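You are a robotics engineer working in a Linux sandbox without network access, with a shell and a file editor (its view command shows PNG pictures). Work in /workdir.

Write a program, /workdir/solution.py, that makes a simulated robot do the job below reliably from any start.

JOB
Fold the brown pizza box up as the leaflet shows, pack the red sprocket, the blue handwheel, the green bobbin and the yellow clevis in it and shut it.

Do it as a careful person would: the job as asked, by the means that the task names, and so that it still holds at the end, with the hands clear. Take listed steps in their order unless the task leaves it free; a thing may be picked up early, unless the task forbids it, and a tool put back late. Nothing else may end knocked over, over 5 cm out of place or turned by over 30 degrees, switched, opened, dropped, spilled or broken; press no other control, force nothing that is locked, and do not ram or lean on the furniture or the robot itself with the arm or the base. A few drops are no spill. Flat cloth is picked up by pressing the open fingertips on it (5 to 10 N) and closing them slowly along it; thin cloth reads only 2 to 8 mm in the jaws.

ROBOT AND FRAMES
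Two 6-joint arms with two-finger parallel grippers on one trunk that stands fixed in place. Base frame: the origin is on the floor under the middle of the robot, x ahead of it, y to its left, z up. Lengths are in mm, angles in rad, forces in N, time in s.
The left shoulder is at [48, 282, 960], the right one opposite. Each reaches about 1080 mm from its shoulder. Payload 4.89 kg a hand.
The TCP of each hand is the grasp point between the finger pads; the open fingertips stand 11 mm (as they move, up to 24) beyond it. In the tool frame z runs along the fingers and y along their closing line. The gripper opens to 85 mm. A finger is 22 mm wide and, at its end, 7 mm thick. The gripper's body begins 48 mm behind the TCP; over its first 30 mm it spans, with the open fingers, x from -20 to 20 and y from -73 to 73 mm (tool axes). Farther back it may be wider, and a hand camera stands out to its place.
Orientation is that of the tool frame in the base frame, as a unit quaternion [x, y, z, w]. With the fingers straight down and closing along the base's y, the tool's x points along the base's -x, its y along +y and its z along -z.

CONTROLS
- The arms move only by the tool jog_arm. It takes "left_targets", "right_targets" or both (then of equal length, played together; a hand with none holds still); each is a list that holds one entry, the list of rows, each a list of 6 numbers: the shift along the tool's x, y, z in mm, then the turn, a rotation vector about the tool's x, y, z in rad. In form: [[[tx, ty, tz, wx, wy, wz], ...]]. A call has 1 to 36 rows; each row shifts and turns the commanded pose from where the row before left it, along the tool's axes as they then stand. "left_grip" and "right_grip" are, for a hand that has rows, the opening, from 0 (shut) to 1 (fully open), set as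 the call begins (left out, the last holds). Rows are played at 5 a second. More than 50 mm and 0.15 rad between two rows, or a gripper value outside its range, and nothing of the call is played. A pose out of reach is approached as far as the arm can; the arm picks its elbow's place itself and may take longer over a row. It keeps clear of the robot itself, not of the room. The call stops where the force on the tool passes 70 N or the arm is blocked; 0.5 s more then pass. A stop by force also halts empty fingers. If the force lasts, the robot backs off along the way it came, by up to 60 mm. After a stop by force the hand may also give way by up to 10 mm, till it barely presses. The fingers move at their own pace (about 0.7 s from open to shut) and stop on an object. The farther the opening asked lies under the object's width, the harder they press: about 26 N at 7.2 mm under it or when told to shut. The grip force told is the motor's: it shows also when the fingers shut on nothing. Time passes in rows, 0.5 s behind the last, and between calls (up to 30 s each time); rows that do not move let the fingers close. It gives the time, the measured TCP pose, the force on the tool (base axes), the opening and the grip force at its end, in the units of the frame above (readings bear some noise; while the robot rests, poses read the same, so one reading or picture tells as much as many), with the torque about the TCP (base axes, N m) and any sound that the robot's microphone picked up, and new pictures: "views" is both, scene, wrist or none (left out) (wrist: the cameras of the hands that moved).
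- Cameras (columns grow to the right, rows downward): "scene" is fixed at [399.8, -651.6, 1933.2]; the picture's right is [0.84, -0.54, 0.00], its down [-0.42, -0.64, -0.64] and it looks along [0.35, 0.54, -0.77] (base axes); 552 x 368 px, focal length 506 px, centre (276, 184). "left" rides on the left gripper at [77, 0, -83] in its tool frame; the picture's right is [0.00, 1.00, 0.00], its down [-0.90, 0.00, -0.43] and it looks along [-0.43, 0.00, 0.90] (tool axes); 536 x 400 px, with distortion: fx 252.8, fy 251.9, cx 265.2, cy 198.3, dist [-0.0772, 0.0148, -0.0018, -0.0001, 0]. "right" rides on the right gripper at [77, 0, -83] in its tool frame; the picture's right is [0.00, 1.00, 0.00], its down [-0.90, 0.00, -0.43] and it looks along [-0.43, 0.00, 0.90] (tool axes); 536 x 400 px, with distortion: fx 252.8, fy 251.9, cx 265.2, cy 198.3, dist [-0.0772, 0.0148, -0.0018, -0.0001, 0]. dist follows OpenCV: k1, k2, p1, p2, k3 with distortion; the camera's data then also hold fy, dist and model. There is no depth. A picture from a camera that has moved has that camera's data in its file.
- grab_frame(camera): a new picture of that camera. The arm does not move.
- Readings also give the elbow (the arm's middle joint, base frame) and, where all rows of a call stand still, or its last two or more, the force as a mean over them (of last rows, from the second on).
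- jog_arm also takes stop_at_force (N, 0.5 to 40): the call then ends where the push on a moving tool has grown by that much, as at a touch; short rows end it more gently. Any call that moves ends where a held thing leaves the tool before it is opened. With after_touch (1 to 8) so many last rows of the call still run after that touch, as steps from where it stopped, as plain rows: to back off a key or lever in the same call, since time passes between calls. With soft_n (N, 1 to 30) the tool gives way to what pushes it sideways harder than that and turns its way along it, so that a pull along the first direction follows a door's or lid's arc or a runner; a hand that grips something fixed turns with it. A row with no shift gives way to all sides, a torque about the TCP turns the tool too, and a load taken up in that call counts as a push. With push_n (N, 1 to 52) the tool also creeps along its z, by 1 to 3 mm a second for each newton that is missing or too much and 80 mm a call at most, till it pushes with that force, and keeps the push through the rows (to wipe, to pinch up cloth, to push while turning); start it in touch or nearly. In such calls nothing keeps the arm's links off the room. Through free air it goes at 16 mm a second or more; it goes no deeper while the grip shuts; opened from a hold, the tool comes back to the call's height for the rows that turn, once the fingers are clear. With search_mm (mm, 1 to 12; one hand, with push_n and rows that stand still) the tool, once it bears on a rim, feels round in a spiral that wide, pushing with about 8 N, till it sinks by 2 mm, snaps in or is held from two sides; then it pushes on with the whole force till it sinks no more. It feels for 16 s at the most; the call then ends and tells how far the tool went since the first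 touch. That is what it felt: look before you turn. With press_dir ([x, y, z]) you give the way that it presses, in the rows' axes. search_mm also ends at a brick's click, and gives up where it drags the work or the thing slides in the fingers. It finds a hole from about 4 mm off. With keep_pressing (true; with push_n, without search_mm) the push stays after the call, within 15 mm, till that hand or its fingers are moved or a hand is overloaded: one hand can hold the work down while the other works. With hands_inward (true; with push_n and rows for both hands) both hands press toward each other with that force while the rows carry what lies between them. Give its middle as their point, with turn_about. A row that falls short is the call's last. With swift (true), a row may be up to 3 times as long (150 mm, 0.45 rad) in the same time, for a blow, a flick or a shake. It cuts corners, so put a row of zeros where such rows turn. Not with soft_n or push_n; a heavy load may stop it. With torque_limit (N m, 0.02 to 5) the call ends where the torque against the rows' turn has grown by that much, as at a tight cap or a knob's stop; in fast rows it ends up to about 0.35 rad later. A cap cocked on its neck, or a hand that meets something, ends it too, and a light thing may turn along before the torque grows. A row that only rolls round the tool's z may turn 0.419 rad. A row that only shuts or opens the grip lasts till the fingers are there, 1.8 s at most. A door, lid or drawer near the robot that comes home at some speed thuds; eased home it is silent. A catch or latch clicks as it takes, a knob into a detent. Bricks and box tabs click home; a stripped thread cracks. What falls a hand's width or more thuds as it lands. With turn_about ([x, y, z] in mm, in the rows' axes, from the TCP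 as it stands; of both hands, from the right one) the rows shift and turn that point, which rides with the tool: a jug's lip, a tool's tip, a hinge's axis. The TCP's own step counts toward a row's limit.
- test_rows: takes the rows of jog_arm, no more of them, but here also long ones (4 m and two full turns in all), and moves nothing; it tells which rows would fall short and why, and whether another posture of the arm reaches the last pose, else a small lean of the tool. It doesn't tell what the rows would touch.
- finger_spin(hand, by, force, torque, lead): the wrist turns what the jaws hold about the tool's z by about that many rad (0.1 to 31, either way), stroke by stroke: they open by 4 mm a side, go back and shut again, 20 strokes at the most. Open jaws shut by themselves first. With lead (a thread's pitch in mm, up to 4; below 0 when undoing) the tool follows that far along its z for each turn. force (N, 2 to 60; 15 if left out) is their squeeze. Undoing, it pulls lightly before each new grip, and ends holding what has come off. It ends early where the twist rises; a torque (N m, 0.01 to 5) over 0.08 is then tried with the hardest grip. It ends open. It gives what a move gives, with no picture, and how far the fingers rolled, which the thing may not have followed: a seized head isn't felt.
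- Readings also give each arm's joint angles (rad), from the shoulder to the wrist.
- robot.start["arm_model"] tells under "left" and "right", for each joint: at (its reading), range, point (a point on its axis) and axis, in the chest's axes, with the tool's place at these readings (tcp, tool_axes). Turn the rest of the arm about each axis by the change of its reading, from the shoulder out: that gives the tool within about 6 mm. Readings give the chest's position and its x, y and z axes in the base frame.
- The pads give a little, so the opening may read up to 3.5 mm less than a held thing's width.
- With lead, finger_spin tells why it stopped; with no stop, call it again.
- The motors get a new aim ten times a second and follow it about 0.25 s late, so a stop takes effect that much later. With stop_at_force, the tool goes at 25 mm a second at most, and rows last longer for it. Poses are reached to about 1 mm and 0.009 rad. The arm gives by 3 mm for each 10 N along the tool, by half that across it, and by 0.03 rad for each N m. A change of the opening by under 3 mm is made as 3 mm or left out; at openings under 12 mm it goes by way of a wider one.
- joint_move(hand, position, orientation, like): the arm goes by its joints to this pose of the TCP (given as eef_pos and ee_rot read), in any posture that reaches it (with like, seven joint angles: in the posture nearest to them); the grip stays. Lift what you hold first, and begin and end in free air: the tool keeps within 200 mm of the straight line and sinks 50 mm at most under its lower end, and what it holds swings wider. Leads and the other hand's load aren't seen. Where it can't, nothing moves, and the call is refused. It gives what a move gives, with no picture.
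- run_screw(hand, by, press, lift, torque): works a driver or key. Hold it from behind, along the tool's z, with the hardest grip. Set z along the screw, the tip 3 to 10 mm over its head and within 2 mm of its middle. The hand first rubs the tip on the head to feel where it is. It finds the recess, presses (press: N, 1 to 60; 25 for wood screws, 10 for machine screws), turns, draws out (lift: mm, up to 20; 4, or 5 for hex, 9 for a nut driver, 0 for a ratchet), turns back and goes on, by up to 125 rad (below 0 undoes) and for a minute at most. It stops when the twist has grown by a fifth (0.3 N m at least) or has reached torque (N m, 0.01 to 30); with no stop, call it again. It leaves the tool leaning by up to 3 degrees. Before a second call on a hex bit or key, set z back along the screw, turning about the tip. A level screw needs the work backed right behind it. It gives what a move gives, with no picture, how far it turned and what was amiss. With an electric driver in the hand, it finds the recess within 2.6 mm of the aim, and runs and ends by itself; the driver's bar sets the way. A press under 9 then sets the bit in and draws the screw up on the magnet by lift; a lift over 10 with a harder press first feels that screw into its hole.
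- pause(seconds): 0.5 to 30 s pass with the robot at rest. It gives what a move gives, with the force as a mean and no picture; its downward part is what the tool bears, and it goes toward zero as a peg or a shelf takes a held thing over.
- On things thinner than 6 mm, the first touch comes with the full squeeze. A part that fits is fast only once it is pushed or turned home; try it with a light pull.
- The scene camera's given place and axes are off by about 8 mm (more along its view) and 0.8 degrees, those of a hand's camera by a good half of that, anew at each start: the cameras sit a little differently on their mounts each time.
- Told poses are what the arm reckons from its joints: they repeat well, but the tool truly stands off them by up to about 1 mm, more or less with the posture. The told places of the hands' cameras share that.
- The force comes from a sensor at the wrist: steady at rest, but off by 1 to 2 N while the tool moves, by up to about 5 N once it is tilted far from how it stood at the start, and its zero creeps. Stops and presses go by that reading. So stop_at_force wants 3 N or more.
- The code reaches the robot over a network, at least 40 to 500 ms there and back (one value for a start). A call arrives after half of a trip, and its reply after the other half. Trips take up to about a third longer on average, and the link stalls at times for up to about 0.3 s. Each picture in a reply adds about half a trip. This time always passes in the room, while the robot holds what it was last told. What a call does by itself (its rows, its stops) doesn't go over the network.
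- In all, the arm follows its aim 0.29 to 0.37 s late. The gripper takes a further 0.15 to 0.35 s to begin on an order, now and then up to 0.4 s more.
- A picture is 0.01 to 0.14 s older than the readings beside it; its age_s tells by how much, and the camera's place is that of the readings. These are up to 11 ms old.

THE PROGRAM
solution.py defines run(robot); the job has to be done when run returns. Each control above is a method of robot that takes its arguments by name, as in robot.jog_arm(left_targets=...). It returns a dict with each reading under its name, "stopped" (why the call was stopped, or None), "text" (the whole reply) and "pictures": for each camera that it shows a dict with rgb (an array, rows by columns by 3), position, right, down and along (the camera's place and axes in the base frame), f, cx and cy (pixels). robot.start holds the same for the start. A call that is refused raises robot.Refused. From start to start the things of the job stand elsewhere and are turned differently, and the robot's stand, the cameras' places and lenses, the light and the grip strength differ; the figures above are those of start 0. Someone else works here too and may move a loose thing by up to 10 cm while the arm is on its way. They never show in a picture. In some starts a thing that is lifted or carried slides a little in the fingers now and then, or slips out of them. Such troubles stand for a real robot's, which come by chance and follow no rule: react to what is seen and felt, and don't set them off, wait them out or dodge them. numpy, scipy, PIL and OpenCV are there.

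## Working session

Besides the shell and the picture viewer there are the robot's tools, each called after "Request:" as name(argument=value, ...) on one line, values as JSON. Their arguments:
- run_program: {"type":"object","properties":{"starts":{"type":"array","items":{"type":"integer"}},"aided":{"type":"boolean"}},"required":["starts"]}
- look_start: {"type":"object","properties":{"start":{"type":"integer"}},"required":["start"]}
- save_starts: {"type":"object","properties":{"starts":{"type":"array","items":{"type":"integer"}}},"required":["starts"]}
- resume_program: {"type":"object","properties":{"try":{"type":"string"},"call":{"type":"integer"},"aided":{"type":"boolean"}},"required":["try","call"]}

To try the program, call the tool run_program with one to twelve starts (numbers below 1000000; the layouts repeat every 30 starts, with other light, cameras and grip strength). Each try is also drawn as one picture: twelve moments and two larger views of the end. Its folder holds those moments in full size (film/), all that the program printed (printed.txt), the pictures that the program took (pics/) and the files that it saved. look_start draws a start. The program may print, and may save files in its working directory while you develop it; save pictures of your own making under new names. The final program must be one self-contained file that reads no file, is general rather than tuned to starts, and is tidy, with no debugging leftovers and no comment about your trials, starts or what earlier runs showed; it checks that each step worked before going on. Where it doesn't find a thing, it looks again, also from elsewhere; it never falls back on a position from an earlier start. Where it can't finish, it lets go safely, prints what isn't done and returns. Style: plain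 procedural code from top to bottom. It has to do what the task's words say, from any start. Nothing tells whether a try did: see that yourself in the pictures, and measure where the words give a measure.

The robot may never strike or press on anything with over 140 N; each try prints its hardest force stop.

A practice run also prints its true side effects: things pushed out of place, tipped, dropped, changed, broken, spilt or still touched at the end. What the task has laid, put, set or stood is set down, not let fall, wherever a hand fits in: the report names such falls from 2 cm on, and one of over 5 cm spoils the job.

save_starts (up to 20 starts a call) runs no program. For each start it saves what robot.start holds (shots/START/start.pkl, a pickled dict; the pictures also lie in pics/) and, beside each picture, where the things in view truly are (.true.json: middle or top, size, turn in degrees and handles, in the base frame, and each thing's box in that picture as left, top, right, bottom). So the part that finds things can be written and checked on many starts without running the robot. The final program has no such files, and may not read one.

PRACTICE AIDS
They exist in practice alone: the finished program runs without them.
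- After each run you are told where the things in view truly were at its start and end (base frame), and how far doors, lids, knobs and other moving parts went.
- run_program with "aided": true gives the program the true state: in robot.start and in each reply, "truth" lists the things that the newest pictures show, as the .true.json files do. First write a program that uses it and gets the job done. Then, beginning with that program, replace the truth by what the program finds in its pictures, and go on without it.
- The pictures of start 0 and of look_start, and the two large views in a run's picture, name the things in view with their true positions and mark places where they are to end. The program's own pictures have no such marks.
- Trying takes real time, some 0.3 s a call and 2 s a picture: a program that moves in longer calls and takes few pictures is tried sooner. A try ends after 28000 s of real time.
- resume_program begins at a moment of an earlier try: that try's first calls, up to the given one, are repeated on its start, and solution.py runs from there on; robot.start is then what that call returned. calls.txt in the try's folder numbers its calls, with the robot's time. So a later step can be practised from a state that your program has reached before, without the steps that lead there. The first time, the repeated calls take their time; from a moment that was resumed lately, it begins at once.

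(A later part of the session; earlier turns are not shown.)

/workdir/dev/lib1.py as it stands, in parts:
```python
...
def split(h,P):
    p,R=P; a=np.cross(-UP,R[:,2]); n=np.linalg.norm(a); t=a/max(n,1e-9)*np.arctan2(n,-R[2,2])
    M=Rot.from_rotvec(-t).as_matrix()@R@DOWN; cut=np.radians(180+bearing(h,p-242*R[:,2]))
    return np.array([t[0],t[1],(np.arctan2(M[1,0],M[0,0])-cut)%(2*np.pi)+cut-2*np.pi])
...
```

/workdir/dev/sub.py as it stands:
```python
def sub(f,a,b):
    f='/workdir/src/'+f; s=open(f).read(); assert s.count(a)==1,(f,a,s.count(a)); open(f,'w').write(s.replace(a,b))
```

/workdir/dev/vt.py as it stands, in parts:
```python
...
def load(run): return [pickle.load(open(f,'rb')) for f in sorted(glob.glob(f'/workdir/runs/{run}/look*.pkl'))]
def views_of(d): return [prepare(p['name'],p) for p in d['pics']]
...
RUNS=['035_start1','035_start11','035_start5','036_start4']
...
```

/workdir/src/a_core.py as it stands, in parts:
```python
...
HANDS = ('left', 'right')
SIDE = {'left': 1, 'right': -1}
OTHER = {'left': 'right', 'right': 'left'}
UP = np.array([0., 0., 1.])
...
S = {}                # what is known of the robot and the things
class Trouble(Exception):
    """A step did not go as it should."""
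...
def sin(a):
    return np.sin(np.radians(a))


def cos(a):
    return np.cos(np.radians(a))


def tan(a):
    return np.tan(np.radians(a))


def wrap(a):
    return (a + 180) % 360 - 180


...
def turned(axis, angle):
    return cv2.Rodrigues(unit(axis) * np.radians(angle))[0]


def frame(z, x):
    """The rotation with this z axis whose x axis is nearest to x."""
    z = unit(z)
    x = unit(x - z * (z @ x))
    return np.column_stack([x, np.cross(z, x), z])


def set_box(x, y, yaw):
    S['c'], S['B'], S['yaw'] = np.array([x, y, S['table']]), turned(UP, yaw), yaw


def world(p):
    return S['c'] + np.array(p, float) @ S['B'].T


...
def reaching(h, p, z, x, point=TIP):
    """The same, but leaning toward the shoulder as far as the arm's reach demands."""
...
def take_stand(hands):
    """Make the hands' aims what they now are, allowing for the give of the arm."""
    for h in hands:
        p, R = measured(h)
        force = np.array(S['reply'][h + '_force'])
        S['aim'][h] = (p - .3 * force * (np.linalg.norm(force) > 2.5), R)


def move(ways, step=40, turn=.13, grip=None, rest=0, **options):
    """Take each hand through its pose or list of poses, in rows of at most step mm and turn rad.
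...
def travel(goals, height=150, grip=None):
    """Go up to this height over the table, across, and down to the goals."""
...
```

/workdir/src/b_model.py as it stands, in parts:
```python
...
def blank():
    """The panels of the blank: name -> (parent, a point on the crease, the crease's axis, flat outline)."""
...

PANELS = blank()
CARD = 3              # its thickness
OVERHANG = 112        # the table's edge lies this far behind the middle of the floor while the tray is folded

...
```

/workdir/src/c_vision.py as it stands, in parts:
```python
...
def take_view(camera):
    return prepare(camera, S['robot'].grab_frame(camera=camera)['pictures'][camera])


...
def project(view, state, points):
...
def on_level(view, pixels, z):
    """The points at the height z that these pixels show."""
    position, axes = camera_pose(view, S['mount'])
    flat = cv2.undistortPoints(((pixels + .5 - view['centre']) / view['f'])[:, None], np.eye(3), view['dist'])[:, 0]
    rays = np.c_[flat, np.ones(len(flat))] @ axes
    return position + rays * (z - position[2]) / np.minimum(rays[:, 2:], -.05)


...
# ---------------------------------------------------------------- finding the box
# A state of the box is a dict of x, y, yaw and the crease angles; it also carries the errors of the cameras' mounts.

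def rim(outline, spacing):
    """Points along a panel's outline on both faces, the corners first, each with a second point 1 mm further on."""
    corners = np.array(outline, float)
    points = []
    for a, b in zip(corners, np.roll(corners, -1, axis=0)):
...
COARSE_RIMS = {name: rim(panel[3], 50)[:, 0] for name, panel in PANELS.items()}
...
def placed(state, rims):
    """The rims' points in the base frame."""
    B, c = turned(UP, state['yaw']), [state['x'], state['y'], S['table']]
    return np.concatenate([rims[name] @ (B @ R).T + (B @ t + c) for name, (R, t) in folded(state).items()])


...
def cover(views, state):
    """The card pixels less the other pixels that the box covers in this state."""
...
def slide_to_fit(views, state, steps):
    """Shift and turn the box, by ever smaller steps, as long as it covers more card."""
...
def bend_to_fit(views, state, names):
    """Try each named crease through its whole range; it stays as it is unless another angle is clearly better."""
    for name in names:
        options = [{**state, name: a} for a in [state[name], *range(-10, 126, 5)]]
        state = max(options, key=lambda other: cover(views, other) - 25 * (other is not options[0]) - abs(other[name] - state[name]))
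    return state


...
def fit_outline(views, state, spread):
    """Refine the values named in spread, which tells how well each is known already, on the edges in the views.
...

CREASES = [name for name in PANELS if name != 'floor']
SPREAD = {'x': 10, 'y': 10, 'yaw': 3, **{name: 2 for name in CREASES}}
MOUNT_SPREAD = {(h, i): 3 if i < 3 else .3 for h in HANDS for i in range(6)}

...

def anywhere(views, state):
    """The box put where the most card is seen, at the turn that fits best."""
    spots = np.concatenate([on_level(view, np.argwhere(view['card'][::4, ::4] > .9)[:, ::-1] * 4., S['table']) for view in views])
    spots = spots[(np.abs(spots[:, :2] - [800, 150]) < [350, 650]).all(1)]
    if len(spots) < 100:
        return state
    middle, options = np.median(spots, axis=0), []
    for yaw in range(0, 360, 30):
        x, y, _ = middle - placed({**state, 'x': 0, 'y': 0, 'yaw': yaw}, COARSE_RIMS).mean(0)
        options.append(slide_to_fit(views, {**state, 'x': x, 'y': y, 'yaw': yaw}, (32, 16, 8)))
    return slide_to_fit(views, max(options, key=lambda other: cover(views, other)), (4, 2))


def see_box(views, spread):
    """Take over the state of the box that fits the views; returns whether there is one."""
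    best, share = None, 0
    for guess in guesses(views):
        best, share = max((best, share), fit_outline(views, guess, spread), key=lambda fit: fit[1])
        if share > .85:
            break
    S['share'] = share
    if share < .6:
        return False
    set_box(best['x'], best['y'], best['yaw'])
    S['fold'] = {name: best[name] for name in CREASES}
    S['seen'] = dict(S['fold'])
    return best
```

View /tmp/a.png

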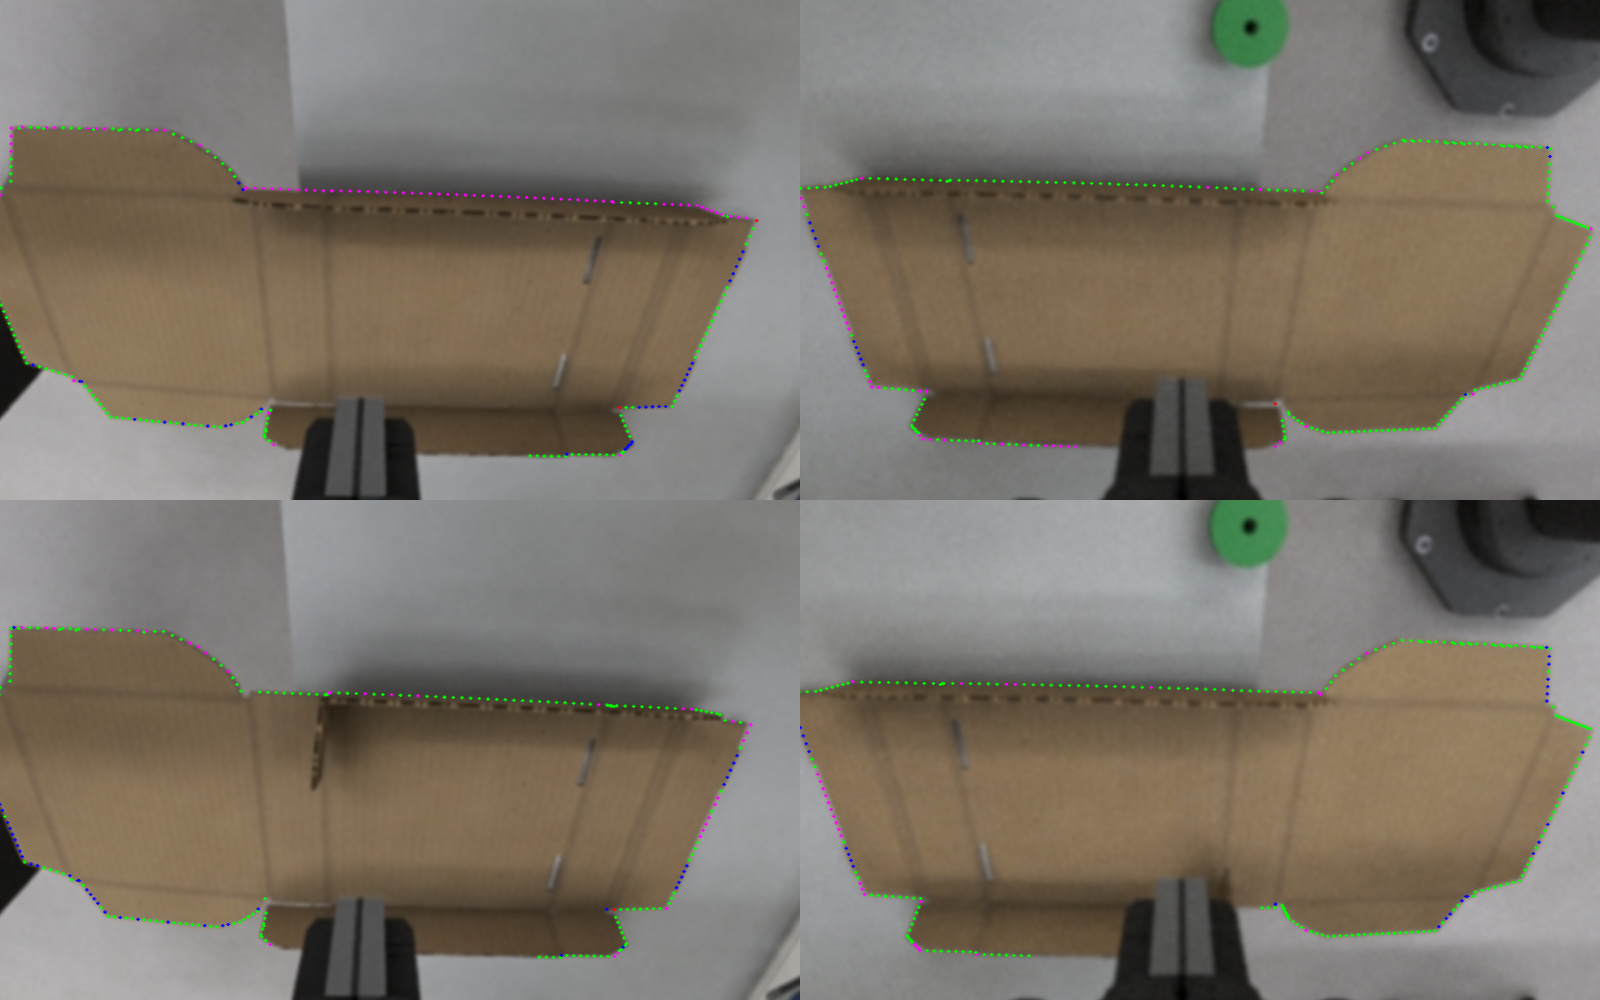

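```bash
cd /workdir; python3 - <<'P'
s=open('src/c_vision.py').read()
s=s[:s.index("\n\nCREASES = [")]
s=s.replace("""        state = max(options, key=lambda other: cover(views, other) - 25 * (other is not options[0]) - abs(other[name] - state[name]))""",
"""        state = max(options, key=lambda other: cover(views, other) - 20 * (other is not options[0]) - abs(other[name] - state[name]) / 2)""")
s=s.replace("""# A state of the box is a dict of x, y, yaw and the crease angles; it also carries the errors of the cameras' mounts.
""","""# A state of the box is a dict of x, y, yaw and the crease angles; it also carries the errors of the cameras' mounts.

SPREAD = {'x': 10, 'y': 10, 'yaw': 3, **{name: 2 for name in CREASES}}
MOUNT_SPREAD = {(h, i): 3 if i < 3 else .3 for h in HANDS for i in range(6)}

""")
s+='''

def anywhere(views, state):
    """The box put where the card is seen, at the turn that fits best."""
    spots = np.concatenate([on_level(view, np.argwhere(view['card'][::4, ::4] > .9)[:, ::-1] * 4., S['table']) for view in views])
    spots = spots[(np.abs(spots[:, :2] - [800, 150]) < [350, 650]).all(1)]
    if len(spots) < 100:
        return state
    options = []
    for yaw in state['yaw'] + (np.arange(0, 360, 30) if state['front'] < 30 else np.array([0, -30, 30])):
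        x, y, _ = np.median(spots, axis=0) - placed({**state, 'x': 0, 'y': 0, 'yaw': yaw}, COARSE_RIMS).mean(0)
        options.append(slide_to_fit(views, {**state, 'x': x, 'y': y, 'yaw': yaw}, (32, 16, 8)))
    return slide_to_fit(views, max(options, key=lambda other: cover(views, other)), (4, 2))


def guesses(views, expected):
    """States to begin a fit from: first what the last step may have made of the box, then ever less likely ones."""
    before = {**S['mount'], **S['fold'], 'x': S['c'][0], 'y': S['c'][1], 'yaw': S['yaw']}
    names = [name for name in expected if name in CREASES]
    stages = [{**before, **{name: before[name] + u * (value - before[name]) for name, value in expected.items()}} for u in (1, .5, 0)]

    def best(options):
        return max(options, key=lambda state: cover(views, state) + 30 * (state is options[0]))
    yield best([slide_to_fit(views, bend_to_fit(views, state, names), (4, 2)) for state in stages[:3 if expected else 1]])
    state = best([bend_to_fit(views, slide_to_fit(views, state, (16, 8, 4, 2)), names * 2) for state in stages[:3 if expected else 1]])
    yield state
    yield bend_to_fit(views, anywhere(views, state), names)
    yield bend_to_fit(views, state, CREASES * 2)


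def see_box(views, expected):
    """Take over the state of the box that the views show, if any; expected holds what the last step was to change."""
    found, least = None, .6
    for guess in guesses(views, expected):
        state, share = fit_outline(views, guess, SPREAD)
        if share > least:
            found, least = state, share + .05
        if share > .85:
            break
    if found:
        set_box(found['x'], found['y'], found['yaw'])
        S['fold'] = {name: found[name] for name in CREASES}
    S['share'] = least - .05
    return found is not None


# ---------------------------------------------------------------- finding the parts

Part = namedtuple('Part', 'long short high hues saturation spot')
PARTS = {'red sprocket': Part(50, 50, 21, (-20, 12), .5, (31, -45)),
         'blue handwheel': Part(47, 47, 22, (205, 245), .42, (31, 16)),
         'green bobbin': Part(40, 40, 24, (100, 165), .3, (-34, -36)),
         'yellow clevis': Part(47, 26, 20, (38, 60), .58, (-36, 24))}


def hull_of(part, x, y, yaw):
    """The corners of an upright prism that just holds the part."""
    if part.long == part.short:
        outline = [(cos(a), sin(a)) for a in range(0, 360, 20)]
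    else:
        outline = [(1, 1), (1, -1), (-1, -1), (-1, 1)]
    corners = [(u * part.long / 2, v * part.short / 2, z) for u, v in outline for z in (0, part.high)]
    return np.array(corners) @ turned(UP, yaw).T + [x, y, S['table']]


def sightings(view, part):
    """For each blob of the part's colour over the table: how like the part it is, and its place (x, y, yaw)."""
    hue, saturation, value = cv2.split(cv2.cvtColor(view['rgb'], cv2.COLOR_RGB2HSV))
    mask = ((hue - part.hues[0]) % 360 < part.hues[1] - part.hues[0]) & (saturation > part.saturation) & (value > 25)
    mask = cv2.morphologyEx(np.uint8(mask), cv2.MORPH_OPEN, np.ones((2, 2), np.uint8))
    for blob in cv2.findContours(mask, cv2.RETR_EXTERNAL, cv2.CHAIN_APPROX_SIMPLE)[0]:
        if cv2.contourArea(blob) < 40:
            continue
        hull = np.float32(cv2.convexHull(blob)) - .5
        moments = cv2.moments(hull)
        x, y, _ = on_level(view, np.array([[moments['m10'], moments['m01']]]) / moments['m00'], S['table'] + part.high / 2)[0]
        if S['edge'] - 60 < x < S['edge'] + S['depth'] and abs(y - 100) < 650:
            for yaw in range(0, 180, 3) if part.long > part.short else [0]:
                model = cv2.convexHull(np.float32(project(view, S['mount'], hull_of(part, x, y, yaw))))
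                common = cv2.intersectConvexConvex(hull, model)[0]
                yield common / (cv2.contourArea(hull) + cv2.contourArea(model) - common), (x, y, yaw)


def see_parts(views, names=PARTS):
    """Take over the places of the parts that the views show; returns their names."""
    seen = set()
    for name in names:
        likeness, place = max((s for view in views for s in sightings(view, PARTS[name])), default=(0, None))
        S['like'][name] = likeness
        if likeness > .5:
            S['parts'][name] = np.array(place)
            seen.add(name)
    return seen


# ---------------------------------------------------------------- looking

def lookout(h, heading=0):
    """A pose from which a hand's camera sees the whole box; heading swings the hand round the box."""
    out = turned(UP, SIDE[h] * heading) @ [0, SIDE[h], 0] @ S['B']
    return reaching(h, [0, 60, 250] + 80 * out, -UP - tan(15) * out, out)


def park(h):
    """Take an idle hand well out of the other's way."""
    p, R = lookout(h)
    move({h: (p + [0, SIDE[h] * 245, 0], R)}, rest=2)


def withdraw():
    """Take both hands straight up and out to their lookouts."""
    take_stand(HANDS)
    travel({h: lookout(h) for h in HANDS}, 260)
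    move({h: S['aim'][h] for h in HANDS}, grip={h: 0 for h in HANDS}, rest=3)
    take_stand(HANDS)


def search(what, found):
    """Look over the table from high up, from one place after another, until found(views) holds."""
    R = frame([tan(10), 0, -1], [-1, 0, 0])
    for x, y in ((700, 0), (770, -120), (640, 120)):
        take_stand(HANDS)
        travel({h: (np.array([x, y + 80 + 250 * SIDE[h], S['table'] + 350]), R) for h in HANDS}, 300)
        move({h: S['aim'][h] for h in HANDS}, grip={h: 0 for h in HANDS}, rest=4)
        if found([take_view(h) for h in HANDS]):
            return
    raise Trouble(what + ' not found')


def look(expected):
    """Withdraw the hands and find the box and the parts; look again if the box is not where the hands look."""
    for _ in range(3):
        withdraw()
        views, centre = [take_view(h) for h in HANDS], world([0, 60, 0])
        if not see_box(views, expected):
            search('the box', lambda views: see_box(views, expected))
        elif np.linalg.norm(world([0, 60, 0]) - centre) < 60:
            break
        expected = {}
    S['in sight'] = see_parts(views)


def calibrate():
    """See the flat blank from all round, and so learn how the hands' cameras sit on their mounts."""
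    for _ in range(3):
        look({})
        views = [take_view(h) for h in HANDS]
        for h in HANDS:
            park(OTHER[h])
            views.append(take_view(OTHER[h]))
            for heading in (65, 130):
                move({h: lookout(h, heading)}, rest=2)
                views.append(take_view(h))
            move({h: lookout(h)})
        state, share = fit_outline(views, {**S['mount'], **S['fold'], 'x': S['c'][0], 'y': S['c'][1], 'yaw': S['yaw']},
                                   {**SPREAD, **MOUNT_SPREAD})
        if share > .85:
            S['mount'] = {key: state[key] for key in MOUNT_SPREAD}
            return look({})
    raise Trouble('the views of the blank do not agree')
'''
open('src/c_vision.py','w').write(s)
import sys; sys.path.insert(0,'dev')
from sub import sub
sub('b_model.py',"PANELS = blank()\n","PANELS = blank()\nCREASES = [name for name in PANELS if name != 'floor']\n")
P
cat > /tmp/t7.py <<'P'
exec(open('/workdir/dev/vt.py').read())
import collections,json
E=json.load(open('/workdir/src/edges.json'))
mounts=pickle.load(open('/tmp/mounts.pkl','rb'))
for run in RUNS+['034_start0']:
    S.update(mount=mounts.get(run,{}),edge=E[run.split('start')[1]] if isinstance(E,dict) else E[int(run.split('start')[1])],depth=450,like={})
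    for i,d in enumerate(load(run)):
        if not(d['tag'][:4] in('surv','pack','part','firs')): continue
        S['parts']={}; V=[v for v in views_of(d) if v['camera']!='scene']; seen=see_parts(V); o=''
        for n in PARTS:
            t=d['truth'].get(n)
            if n in seen and t:
                e=S['parts'][n]-[*t['centre'][:2],t['yaw']]; o+=' | %s %.2f %.0f,%.0f'%(n[0],S['like'][n],e[0],e[1])+(' y%.0f'%(wrap(2*e[2])/2) if n[0]=='y' else '')
            elif S['like'][n]>0: o+=' | %s (%.2f)'%(n[0],S['like'][n])
        print(run[4:],i,d['tag'][:16],o)
P
python3 /tmp/t7.py
```

```text
start1 0 survey  | r 0.57 -3,2 | b 0.81 2,0 | g 0.86 2,1 | y 0.74 2,1 y-12
start1 1 first 
start1 26 part red sprocke  | r 0.88 2,-2 | y (0.50)
start1 27 packing the red   | r 0.77 -1,-2
start1 28 part green bobbi  | b 0.69 6,-3 | g 0.92 0,-1 | y 0.82 3,-1 y0
start1 29 packing the gree  | r 0.78 -0,1 | g 0.92 2,4 | y (0.22)
start1 30 part blue handwh  | b 0.83 -0,-1 | y 0.61 -158,-276 y69
start1 31 packing the blue  | r 0.80 -1,1 | b 0.79 1,3 | g 0.95 1,4 | y (0.34)
start1 32 part yellow clev  | y 0.86 2,-1 y-3
start1 33 packing the yell  | r 0.79 -1,1 | b 0.78 1,3 | g 0.93 1,4 | y 0.83 1,3 y2
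start11 0 survey  | r 0.65 4,-1 | b 0.79 0,1 | g 0.90 0,1 | y 0.70 3,1 y-15
start11 1 first  | g 0.53 3,5
start11 26 part red sprocke  | r 0.86 1,-1 | b 0.85 0,-1 | g 0.90 1,1 | y (0.07)
start11 27 packing the red   | r 0.81 0,1 | g 0.88 -2,1
start11 28 part green bobbi  | g 0.91 -1,-0
start11 29 packing the gree  | r 0.81 1,0 | g 0.93 2,-5
start11 30 part blue handwh  | b 0.87 -0,-1 | y 0.53 -7,-0 y36
start11 31 packing the blue  | r 0.82 0,0 | b 0.81 1,-3 | g 0.94 1,3
start11 32 part yellow clev  | y 0.85 1,-1 y6
start11 33 packing the yell  | r 0.82 1,0 | b 0.82 1,-3 | g 0.95 1,4 | y 0.88 0,3 y5
start5 0 survey  | r 0.76 1,-0 | b 0.76 2,1 | g 0.89 3,-0 | y 0.81 -357,-376 y38
start5 1 first  | y 0.70 4,-2 y-28
start5 26 part red sprocke  | r 0.86 0,-3 | b (0.15) | g 0.91 -0,-5 | y (0.24)
start5 27 packing the red   | r 0.79 1,2 | y 0.83 -0,-0 y-1
start5 28 part green bobbi  | b 0.84 -0,-2 | g 0.90 -1,-3 | y (0.42)
start5 29 packing the gree  | r 0.82 1,1 | g 0.91 -0,3 | y 0.84 -1,-0 y-4
start5 30 part blue handwh  | b 0.82 -2,-2 | y 0.67 -163,-366 y-61
start5 31 packing the blue  | r 0.81 1,1 | b 0.81 2,-2 | g 0.93 -0,3 | y 0.83 -0,-0 y-4
start5 32 part yellow clev  | y 0.93 2,-4 y-1
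start5 33 packing the yell  | r 0.81 1,2 | b 0.80 3,-2 | g 0.93 0,4 | y 0.92 0,3 y-1
start4 25 part red sprocke  | r 0.88 1,-2 | b 0.87 0,-2 | g 0.92 0,-2 | y 0.82 1,-0 y5
start4 26 packing the red   | r 0.79 -0,1 | g (0.30)
start4 27 part blue handwh  | b 0.89 -1,-2 | g 0.91 2,-1 | y 0.83 0,-1 y-4
start4 28 packing the blue  | r 0.78 -2,-0 | b 0.79 0,4
start4 29 part green bobbi  | g 0.90 1,-4 | y (0.09)
start4 30 part green bobbi  | g 0.90 0,-2 | y (0.24)
start4 31 packing the gree  | r 0.78 -0,2 | b 0.80 1,-2 | g 0.92 0,3
start4 32 part yellow clev  | y 0.90 -1,-1 y2
start4 33 packing the yell  | r 0.80 -1,1 | b 0.80 1,-3 | g 0.92 -0,-4 | y 0.94 -1,4 y0
start0 7 part red sprocke  | r 0.80 -1,1 | g (0.05) | y (0.30)
start0 8 packing the red  
start0 9 part red sprocke  | r 0.79 -1,0 | y (0.28)
start0 10 packing the red   | r 0.76 2,-1
start0 11 part green bobbi  | g 0.85 -3,1 | y 0.57 5,5 y31
start0 12 packing the gree  | r 0.79 3,-1 | g 0.88 -1,7
start0 13 part blue handwh  | b 0.77 -3,2 | y 0.84 -3,2 y1
start0 14 packing the blue  | r 0.77 3,-1 | b 0.75 5,-6 | g 0.88 -2,7
start0 15 part yellow clev  | y 0.80 -1,-2 y-2
start0 16 packing the yell  | r 0.77 2,-1 | b 0.76 5,-6 | g 0.88 -1,7 | y 0.92 3,-7 y-1
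```

```bash
cd /workdir; cat > /tmp/t8.py <<'P'
exec(open('/workdir/dev/vt.py').read())
ims=[]
for run,i,c in (('035_start1',30,0),('035_start5',0,2),('035_start5',30,0),('035_start11',0,2)):
    v=views_of(load(run)[i])[c]; hsv=cv2.cvtColor(v['rgb'],cv2.COLOR_RGB2HSV)
    m=np.uint8((hsv[...,0]>25)&(hsv[...,0]<60)&(hsv[...,1]>.58)&(hsv[...,2]>25)); n,lab,st,cen=cv2.connectedComponentsWithStats(m)
    for k in range(1,n):
        if st[k,4]>60: print(run,i,cen[k].round(),st[k,4],np.percentile(hsv[lab==k],[10,50,90],axis=0).T.round(2).tolist())
    im=np.uint8(np.clip(v['rgb'],0,255))[:,:,::-1].copy(); im[(m>0)&(hsv[...,0]>38)]=(255,0,255); ims.append(im)
cv2.imwrite('/tmp/a.png',np.vstack([np.hstack(ims[:2]),np.hstack(ims[2:])]))
P
python3 /tmp/t8.py | sed 's/\([0-9]\.[0-9][0-9]\)[0-9]*/\1/g'
```

```text
035_start1 30 [438.  73.] 5434 [[37.82, 38.68, 39.46], [0.66, 0.74, 0.78], [75.59, 110.81, 130.09]]
035_start1 30 [265. 223.] 297 [[39.77, 40.86, 41.86], [0.61, 0.7, 0.75], [49.67, 60.95, 73.7]]
035_start5 0 [132.  47.] 678 [[38.26, 39.03, 39.33], [0.62, 0.71, 0.74], [143.16, 159.5, 162.41]]
035_start5 0 [158. 151.] 315 [[37.97, 38.9, 39.32], [0.61, 0.72, 0.78], [83.52, 112.94, 123.62]]
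035_start5 0 [346. 231.] 219 [[42.44, 44.21, 44.97], [0.63, 0.76, 0.9], [107.93, 172.51, 200.36]]
035_start5 30 [495. 105.] 8524 [[37.68, 38.77, 39.55], [0.74, 0.8, 0.87], [68.91, 100.79, 129.17]]
035_start5 30 [533.  30.] 134 [[38.12, 39.08, 40.44], [0.62, 0.73, 0.81], [42.46, 52.22, 59.41]]
035_start5 30 [  6. 149.] 169 [[40.87, 42.83, 43.71], [0.63, 0.71, 0.78], [75.83, 135.13, 172.97]]
035_start5 30 [  7. 172.] 203 [[36.3, 41.83, 43.81], [0.61, 0.68, 0.76], [43.82, 114.2, 178.01]]
035_start5 30 [266. 225.] 214 [[35.17, 39.1, 41.06], [0.59, 0.63, 0.69], [57.71, 137.23, 203.6]]
035_start11 0 [128.  40.] 687 [[36.8, 38.02, 38.93], [0.62, 0.7, 0.73], [100.19, 114.35, 117.75]]
035_start11 0 [155. 147.] 342 [[37.23, 38.97, 40.12], [0.62, 0.72, 0.8], [49.71, 74.11, 78.77]]
035_start11 0 [250. 183.] 301 [[40.96, 43.08, 44.58], [0.62, 0.74, 0.83], [71.88, 122.16, 141.15]]
```

View /tmp/a.png

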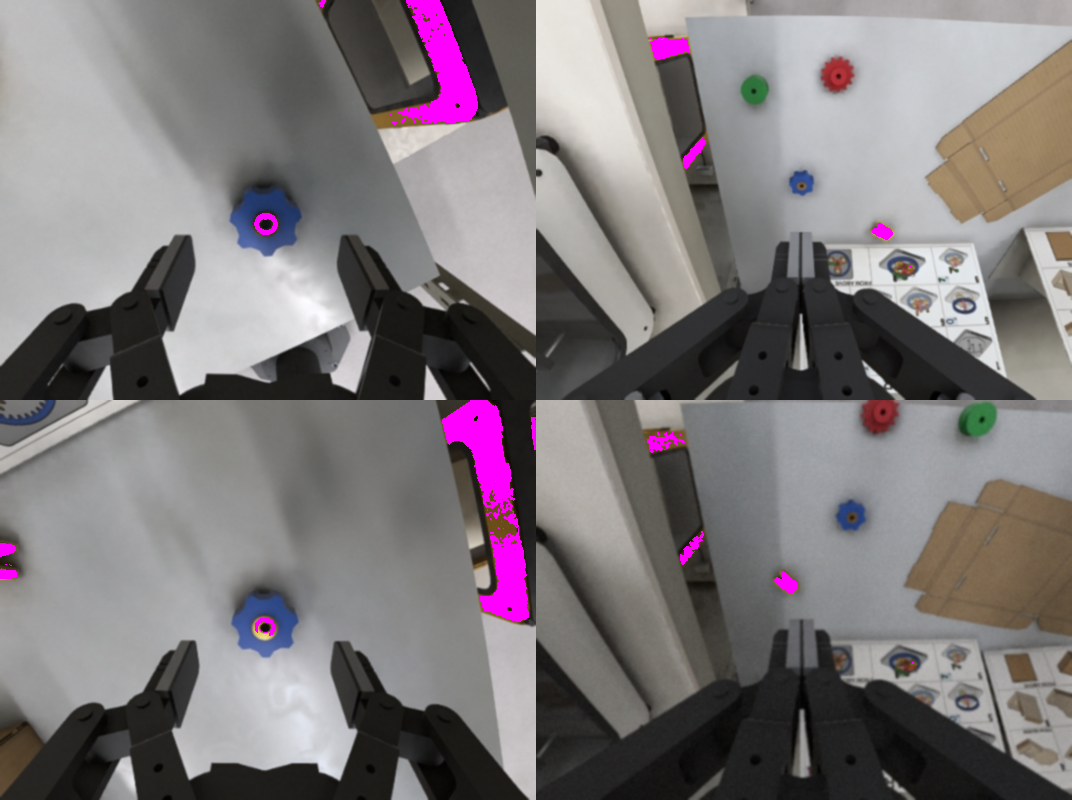

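```bash
cd /workdir; python3 - <<'P'
import sys; sys.path.insert(0,'dev')
from sub import sub
s=open('src/c_vision.py').read()
a=s.index("Part = namedtuple"); b=s.index("def hull_of")
s=s[:a]+'''Part = namedtuple('Part', 'long short high hue tolerance saturation spot')
PARTS = {'red sprocket': Part(50, 50, 21, 358, 16, .5, (31, -45)),
         'blue handwheel': Part(47, 47, 22, 221, 20, .42, (31, 16)),
         'green bobbin': Part(40, 40, 24, 131, 30, .3, (-34, -36)),
         'yellow clevis': Part(47, 26, 20, 45, 9, .58, (-36, 24))}


'''+s[b:]
a=s.index("def sightings"); b=s.index("def see_parts")
s=s[:a]+'''def sightings(view, part):
    """For each blob of the part's colour over the table: how like the part it is, and its place (x, y, yaw)."""
    hue, saturation, value = cv2.split(cv2.cvtColor(view['rgb'], cv2.COLOR_RGB2HSV))
    off = wrap(hue - part.hue) / part.tolerance
    mask = np.uint8((np.abs(off) < 1) & (saturation > part.saturation) & (value > 25))
    for blob in cv2.findContours(mask, cv2.RETR_EXTERNAL, cv2.CHAIN_APPROX_SIMPLE)[0]:
        if cv2.contourArea(blob) < 40:
            continue
        hull = cv2.convexHull(blob)
        moments = cv2.moments(hull)
        x, y, _ = on_level(view, np.array([[moments['m10'], moments['m01']]]) / moments['m00'], S['table'] + part.high / 2)[0]
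        if not (S['span'][0] < x < S['span'][1] and abs(y) < 700):
            continue
        inside = cv2.fillConvexPoly(np.zeros_like(mask), hull, 1)
        ring = cv2.dilate(inside, np.ones((17, 17))) > cv2.dilate(inside, np.ones((7, 7)))
        trust = np.mean(value[ring] > .3 * np.median(value[saturation < .5])) * min(1, 1.6 - 2 * abs(np.median(off[inside * mask > 0])))
        for yaw in range(0, 180, 3) if part.long > part.short else [0]:
            model = cv2.convexHull(np.float32(project(view, S['mount'], hull_of(part, x, y, yaw))))
            common = cv2.intersectConvexConvex(np.float32(hull), model)[0]
            yield trust * common / (moments['m00'] + cv2.contourArea(model) - common), (x, y, yaw)


'''+s[b:]
open('src/c_vision.py','w').write(s)
P
sed -i "s/edge=E\[run.split('start')\[1\]\] if isinstance(E,dict) else E\[int(run.split('start')\[1\])\],depth=450/span=np.add(E[run.split('start')[1]] if isinstance(E,dict) else E[int(run.split('start')[1])],[-60,450])/" /tmp/t7.py; python3 /tmp/t7.py | grep -E "survey|first|yell|\(|y "; python3 - <<'P'
import pickle,json,glob
E=json.load(open('/workdir/src/edges.json'))
for s in range(30):
    T={}
    for f in glob.glob(f'/workdir/shots/{s}/pics/*.true.json'):
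        j=json.load(open(f)); j=j if isinstance(j,list) else j.get('things',j)
        for t in j: T[t['name']]=t
    e=E[str(s)] if isinstance(E,dict) else E[s]
    print(s,e,[(round(T[n]['centre'][0]-e),round(T[n]['centre'][1])) for n in T if n.split()[0] in('red','blue','green','yellow')],end=' ; ' if s%2==0 else '\n')
P
```

```text
start1 0 survey  | r 0.57 -4,2 | b 0.81 1,-0 | g 0.86 1,0 | y 0.74 1,-1 y-12
start1 1 first 
start1 26 part red sprocke  | r 0.88 2,-2 | y (0.45)
start1 28 part green bobbi  | b (0.41) | g 0.92 1,-1 | y 0.82 3,-1 y0
start1 29 packing the gree  | r 0.81 -1,1 | g 0.92 2,3 | y (0.13)
start1 30 part blue handwh  | b 0.81 0,-1 | y (0.09)
start1 31 packing the blue  | r 0.81 -1,1 | b 0.78 1,2 | g 0.94 2,3 | y (0.21)
start1 32 part yellow clev  | y 0.86 2,-1 y-3
start1 33 packing the yell  | r 0.82 -2,1 | b 0.77 1,2 | g 0.93 2,3 | y 0.85 2,1 y2
start11 0 survey  | r 0.63 4,-2 | b 0.79 -1,1 | g 0.89 -1,0 | y 0.70 2,-0 y-15
start11 1 first  | g 0.53 3,7
start11 26 part red sprocke  | r 0.86 2,-1 | b 0.85 1,-0 | g 0.74 1,2 | y (0.01)
start11 30 part blue handwh  | b 0.87 0,-0 | y 0.51 -7,0 y39
start11 32 part yellow clev  | y 0.81 1,-1 y6
start11 33 packing the yell  | r 0.83 -1,1 | b 0.82 0,-2 | g 0.95 1,3 | y 0.88 1,2 y5
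start5 0 survey  | r 0.76 1,-1 | b 0.76 1,-0 | g 0.89 2,-1 | y 0.73 2,-0 y-10
start5 1 first  | y 0.68 2,-0 y-28
start5 26 part red sprocke  | r 0.87 1,-3 | b (0.13) | g 0.91 0,-4 | y (0.04)
start5 27 packing the red   | r 0.83 -0,2 | y 0.83 0,-1 y-1
start5 28 part green bobbi  | b 0.83 -0,-2 | g 0.90 -1,-3 | y (0.06)
start5 29 packing the gree  | r 0.83 1,2 | g 0.91 1,2 | y 0.83 -0,-1 y-4
start5 30 part blue handwh  | b 0.81 -2,-2 | y (0.06)
start5 31 packing the blue  | r 0.83 0,2 | b 0.81 2,-1 | g 0.93 1,3 | y 0.83 0,-1 y-4
start5 32 part yellow clev  | y 0.93 2,-3 y-1
start5 33 packing the yell  | r 0.83 1,2 | b 0.79 2,-1 | g 0.93 1,3 | y 0.93 1,2 y2
start4 25 part red sprocke  | r 0.88 1,-1 | b 0.87 1,-2 | g 0.92 1,-1 | y 0.83 2,-0 y5
start4 26 packing the red   | r 0.81 -1,2 | g (0.17)
start4 27 part blue handwh  | b 0.89 -0,-2 | g 0.91 2,-1 | y 0.80 1,-1 y-1
start4 29 part green bobbi  | g 0.89 2,-4 | y (0.03)
start4 30 part green bobbi  | g 0.90 0,-2 | y (0.05)
start4 32 part yellow clev  | y 0.90 -0,-1 y2
start4 33 packing the yell  | r 0.82 -1,2 | b 0.80 1,-2 | g 0.91 -1,-3 | y 0.93 0,-2 y-3
start0 7 part red sprocke  | r 0.80 -0,1 | g (0.04) | y (0.11)
start0 9 part red sprocke  | r 0.80 -0,1 | y (0.11)
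start0 11 part green bobbi  | g 0.85 -3,2 | y (0.33)
start0 13 part blue handwh  | b 0.77 -3,2 | y 0.84 -3,2 y1
start0 15 part yellow clev  | y 0.80 -1,-1 y-2
start0 16 packing the yell  | r 0.81 1,-0 | b 0.75 4,-5 | g 0.88 -1,6 | y 0.84 -3,6 y2
0 639 [(328, -289), (103, -170), (302, -170), (175, -189)] ; 1 629 [(358, -257), (127, -287), (231, -199), (319, -154)]
2 584 [(313, -191), (209, -195), (244, -88), (333, -58)] ; 3 584 [(220, -68), (175, -161), (75, -136), (286, -176)]
4 680 [(88, -124), (199, -164), (299, -115), (147, -283)] ; 5 584 [(81, -114), (274, -168), (102, -241), (400, 13)]
6 584 [(366, -266), (100, -207), (138, -370), (303, -184)] ; 7 584 [(101, -353), (223, -215), (369, -301), (306, -222)]
8 584 [(117, -133), (386, -128), (220, -230), (246, -138)] ; 9 584 [(113, -174), (285, -219), (382, -133), (49, -141)]
10 629 [(248, -410), (54, -230), (70, -351), (344, -253)] ; 11 584 [(15, -63), (157, -89), (19, 72), (285, -197)]
12 629 [(312, -323), (193, -314), (124, -211), (328, -217)] ; 13 639 [(24, -125), (157, -170), (300, -164), (156, -266)]
14 584 [(168, -290), (157, -184), (53, -269), (362, -158)] ; 15 584 [(97, -155), (180, -78), (279, -169), (271, -65)]
16 584 [(247, -237), (150, -294), (144, -365), (330, -193)] ; 17 639 [(364, -400), (386, -158), (181, -320), (188, -404)]
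18 584 [(103, -186), (192, -342), (241, -182), (210, -252)] ; 19 584 [(381, -243), (162, -127), (128, -200), (389, -141)]
20 629 [(62, -219), (219, -276), (162, -374), (309, -279)] ; 21 584 [(73, -185), (130, -281), (176, -174), (221, -251)]
22 639 [(254, -278), (297, -361), (399, -207), (109, -296)] ; 23 680 [(165, -310), (129, -193), (234, -186), (379, -183)]
24 584 [(288, -241), (191, -147), (84, -189), (257, -120)] ; 25 584 [(46, -98), (287, -238), (156, -199), (289, -160)]
26 584 [(101, -93), (51, -197), (238, -99), (355, -157)] ; 27 584 [(148, -98), (287, -208), (302, -132), (78, -178)]
28 584 [(127, -174), (247, -137), (357, -140), (53, -92)] ; 29 584 [(77, -295), (185, -174), (292, -296), (326, -198)]
```

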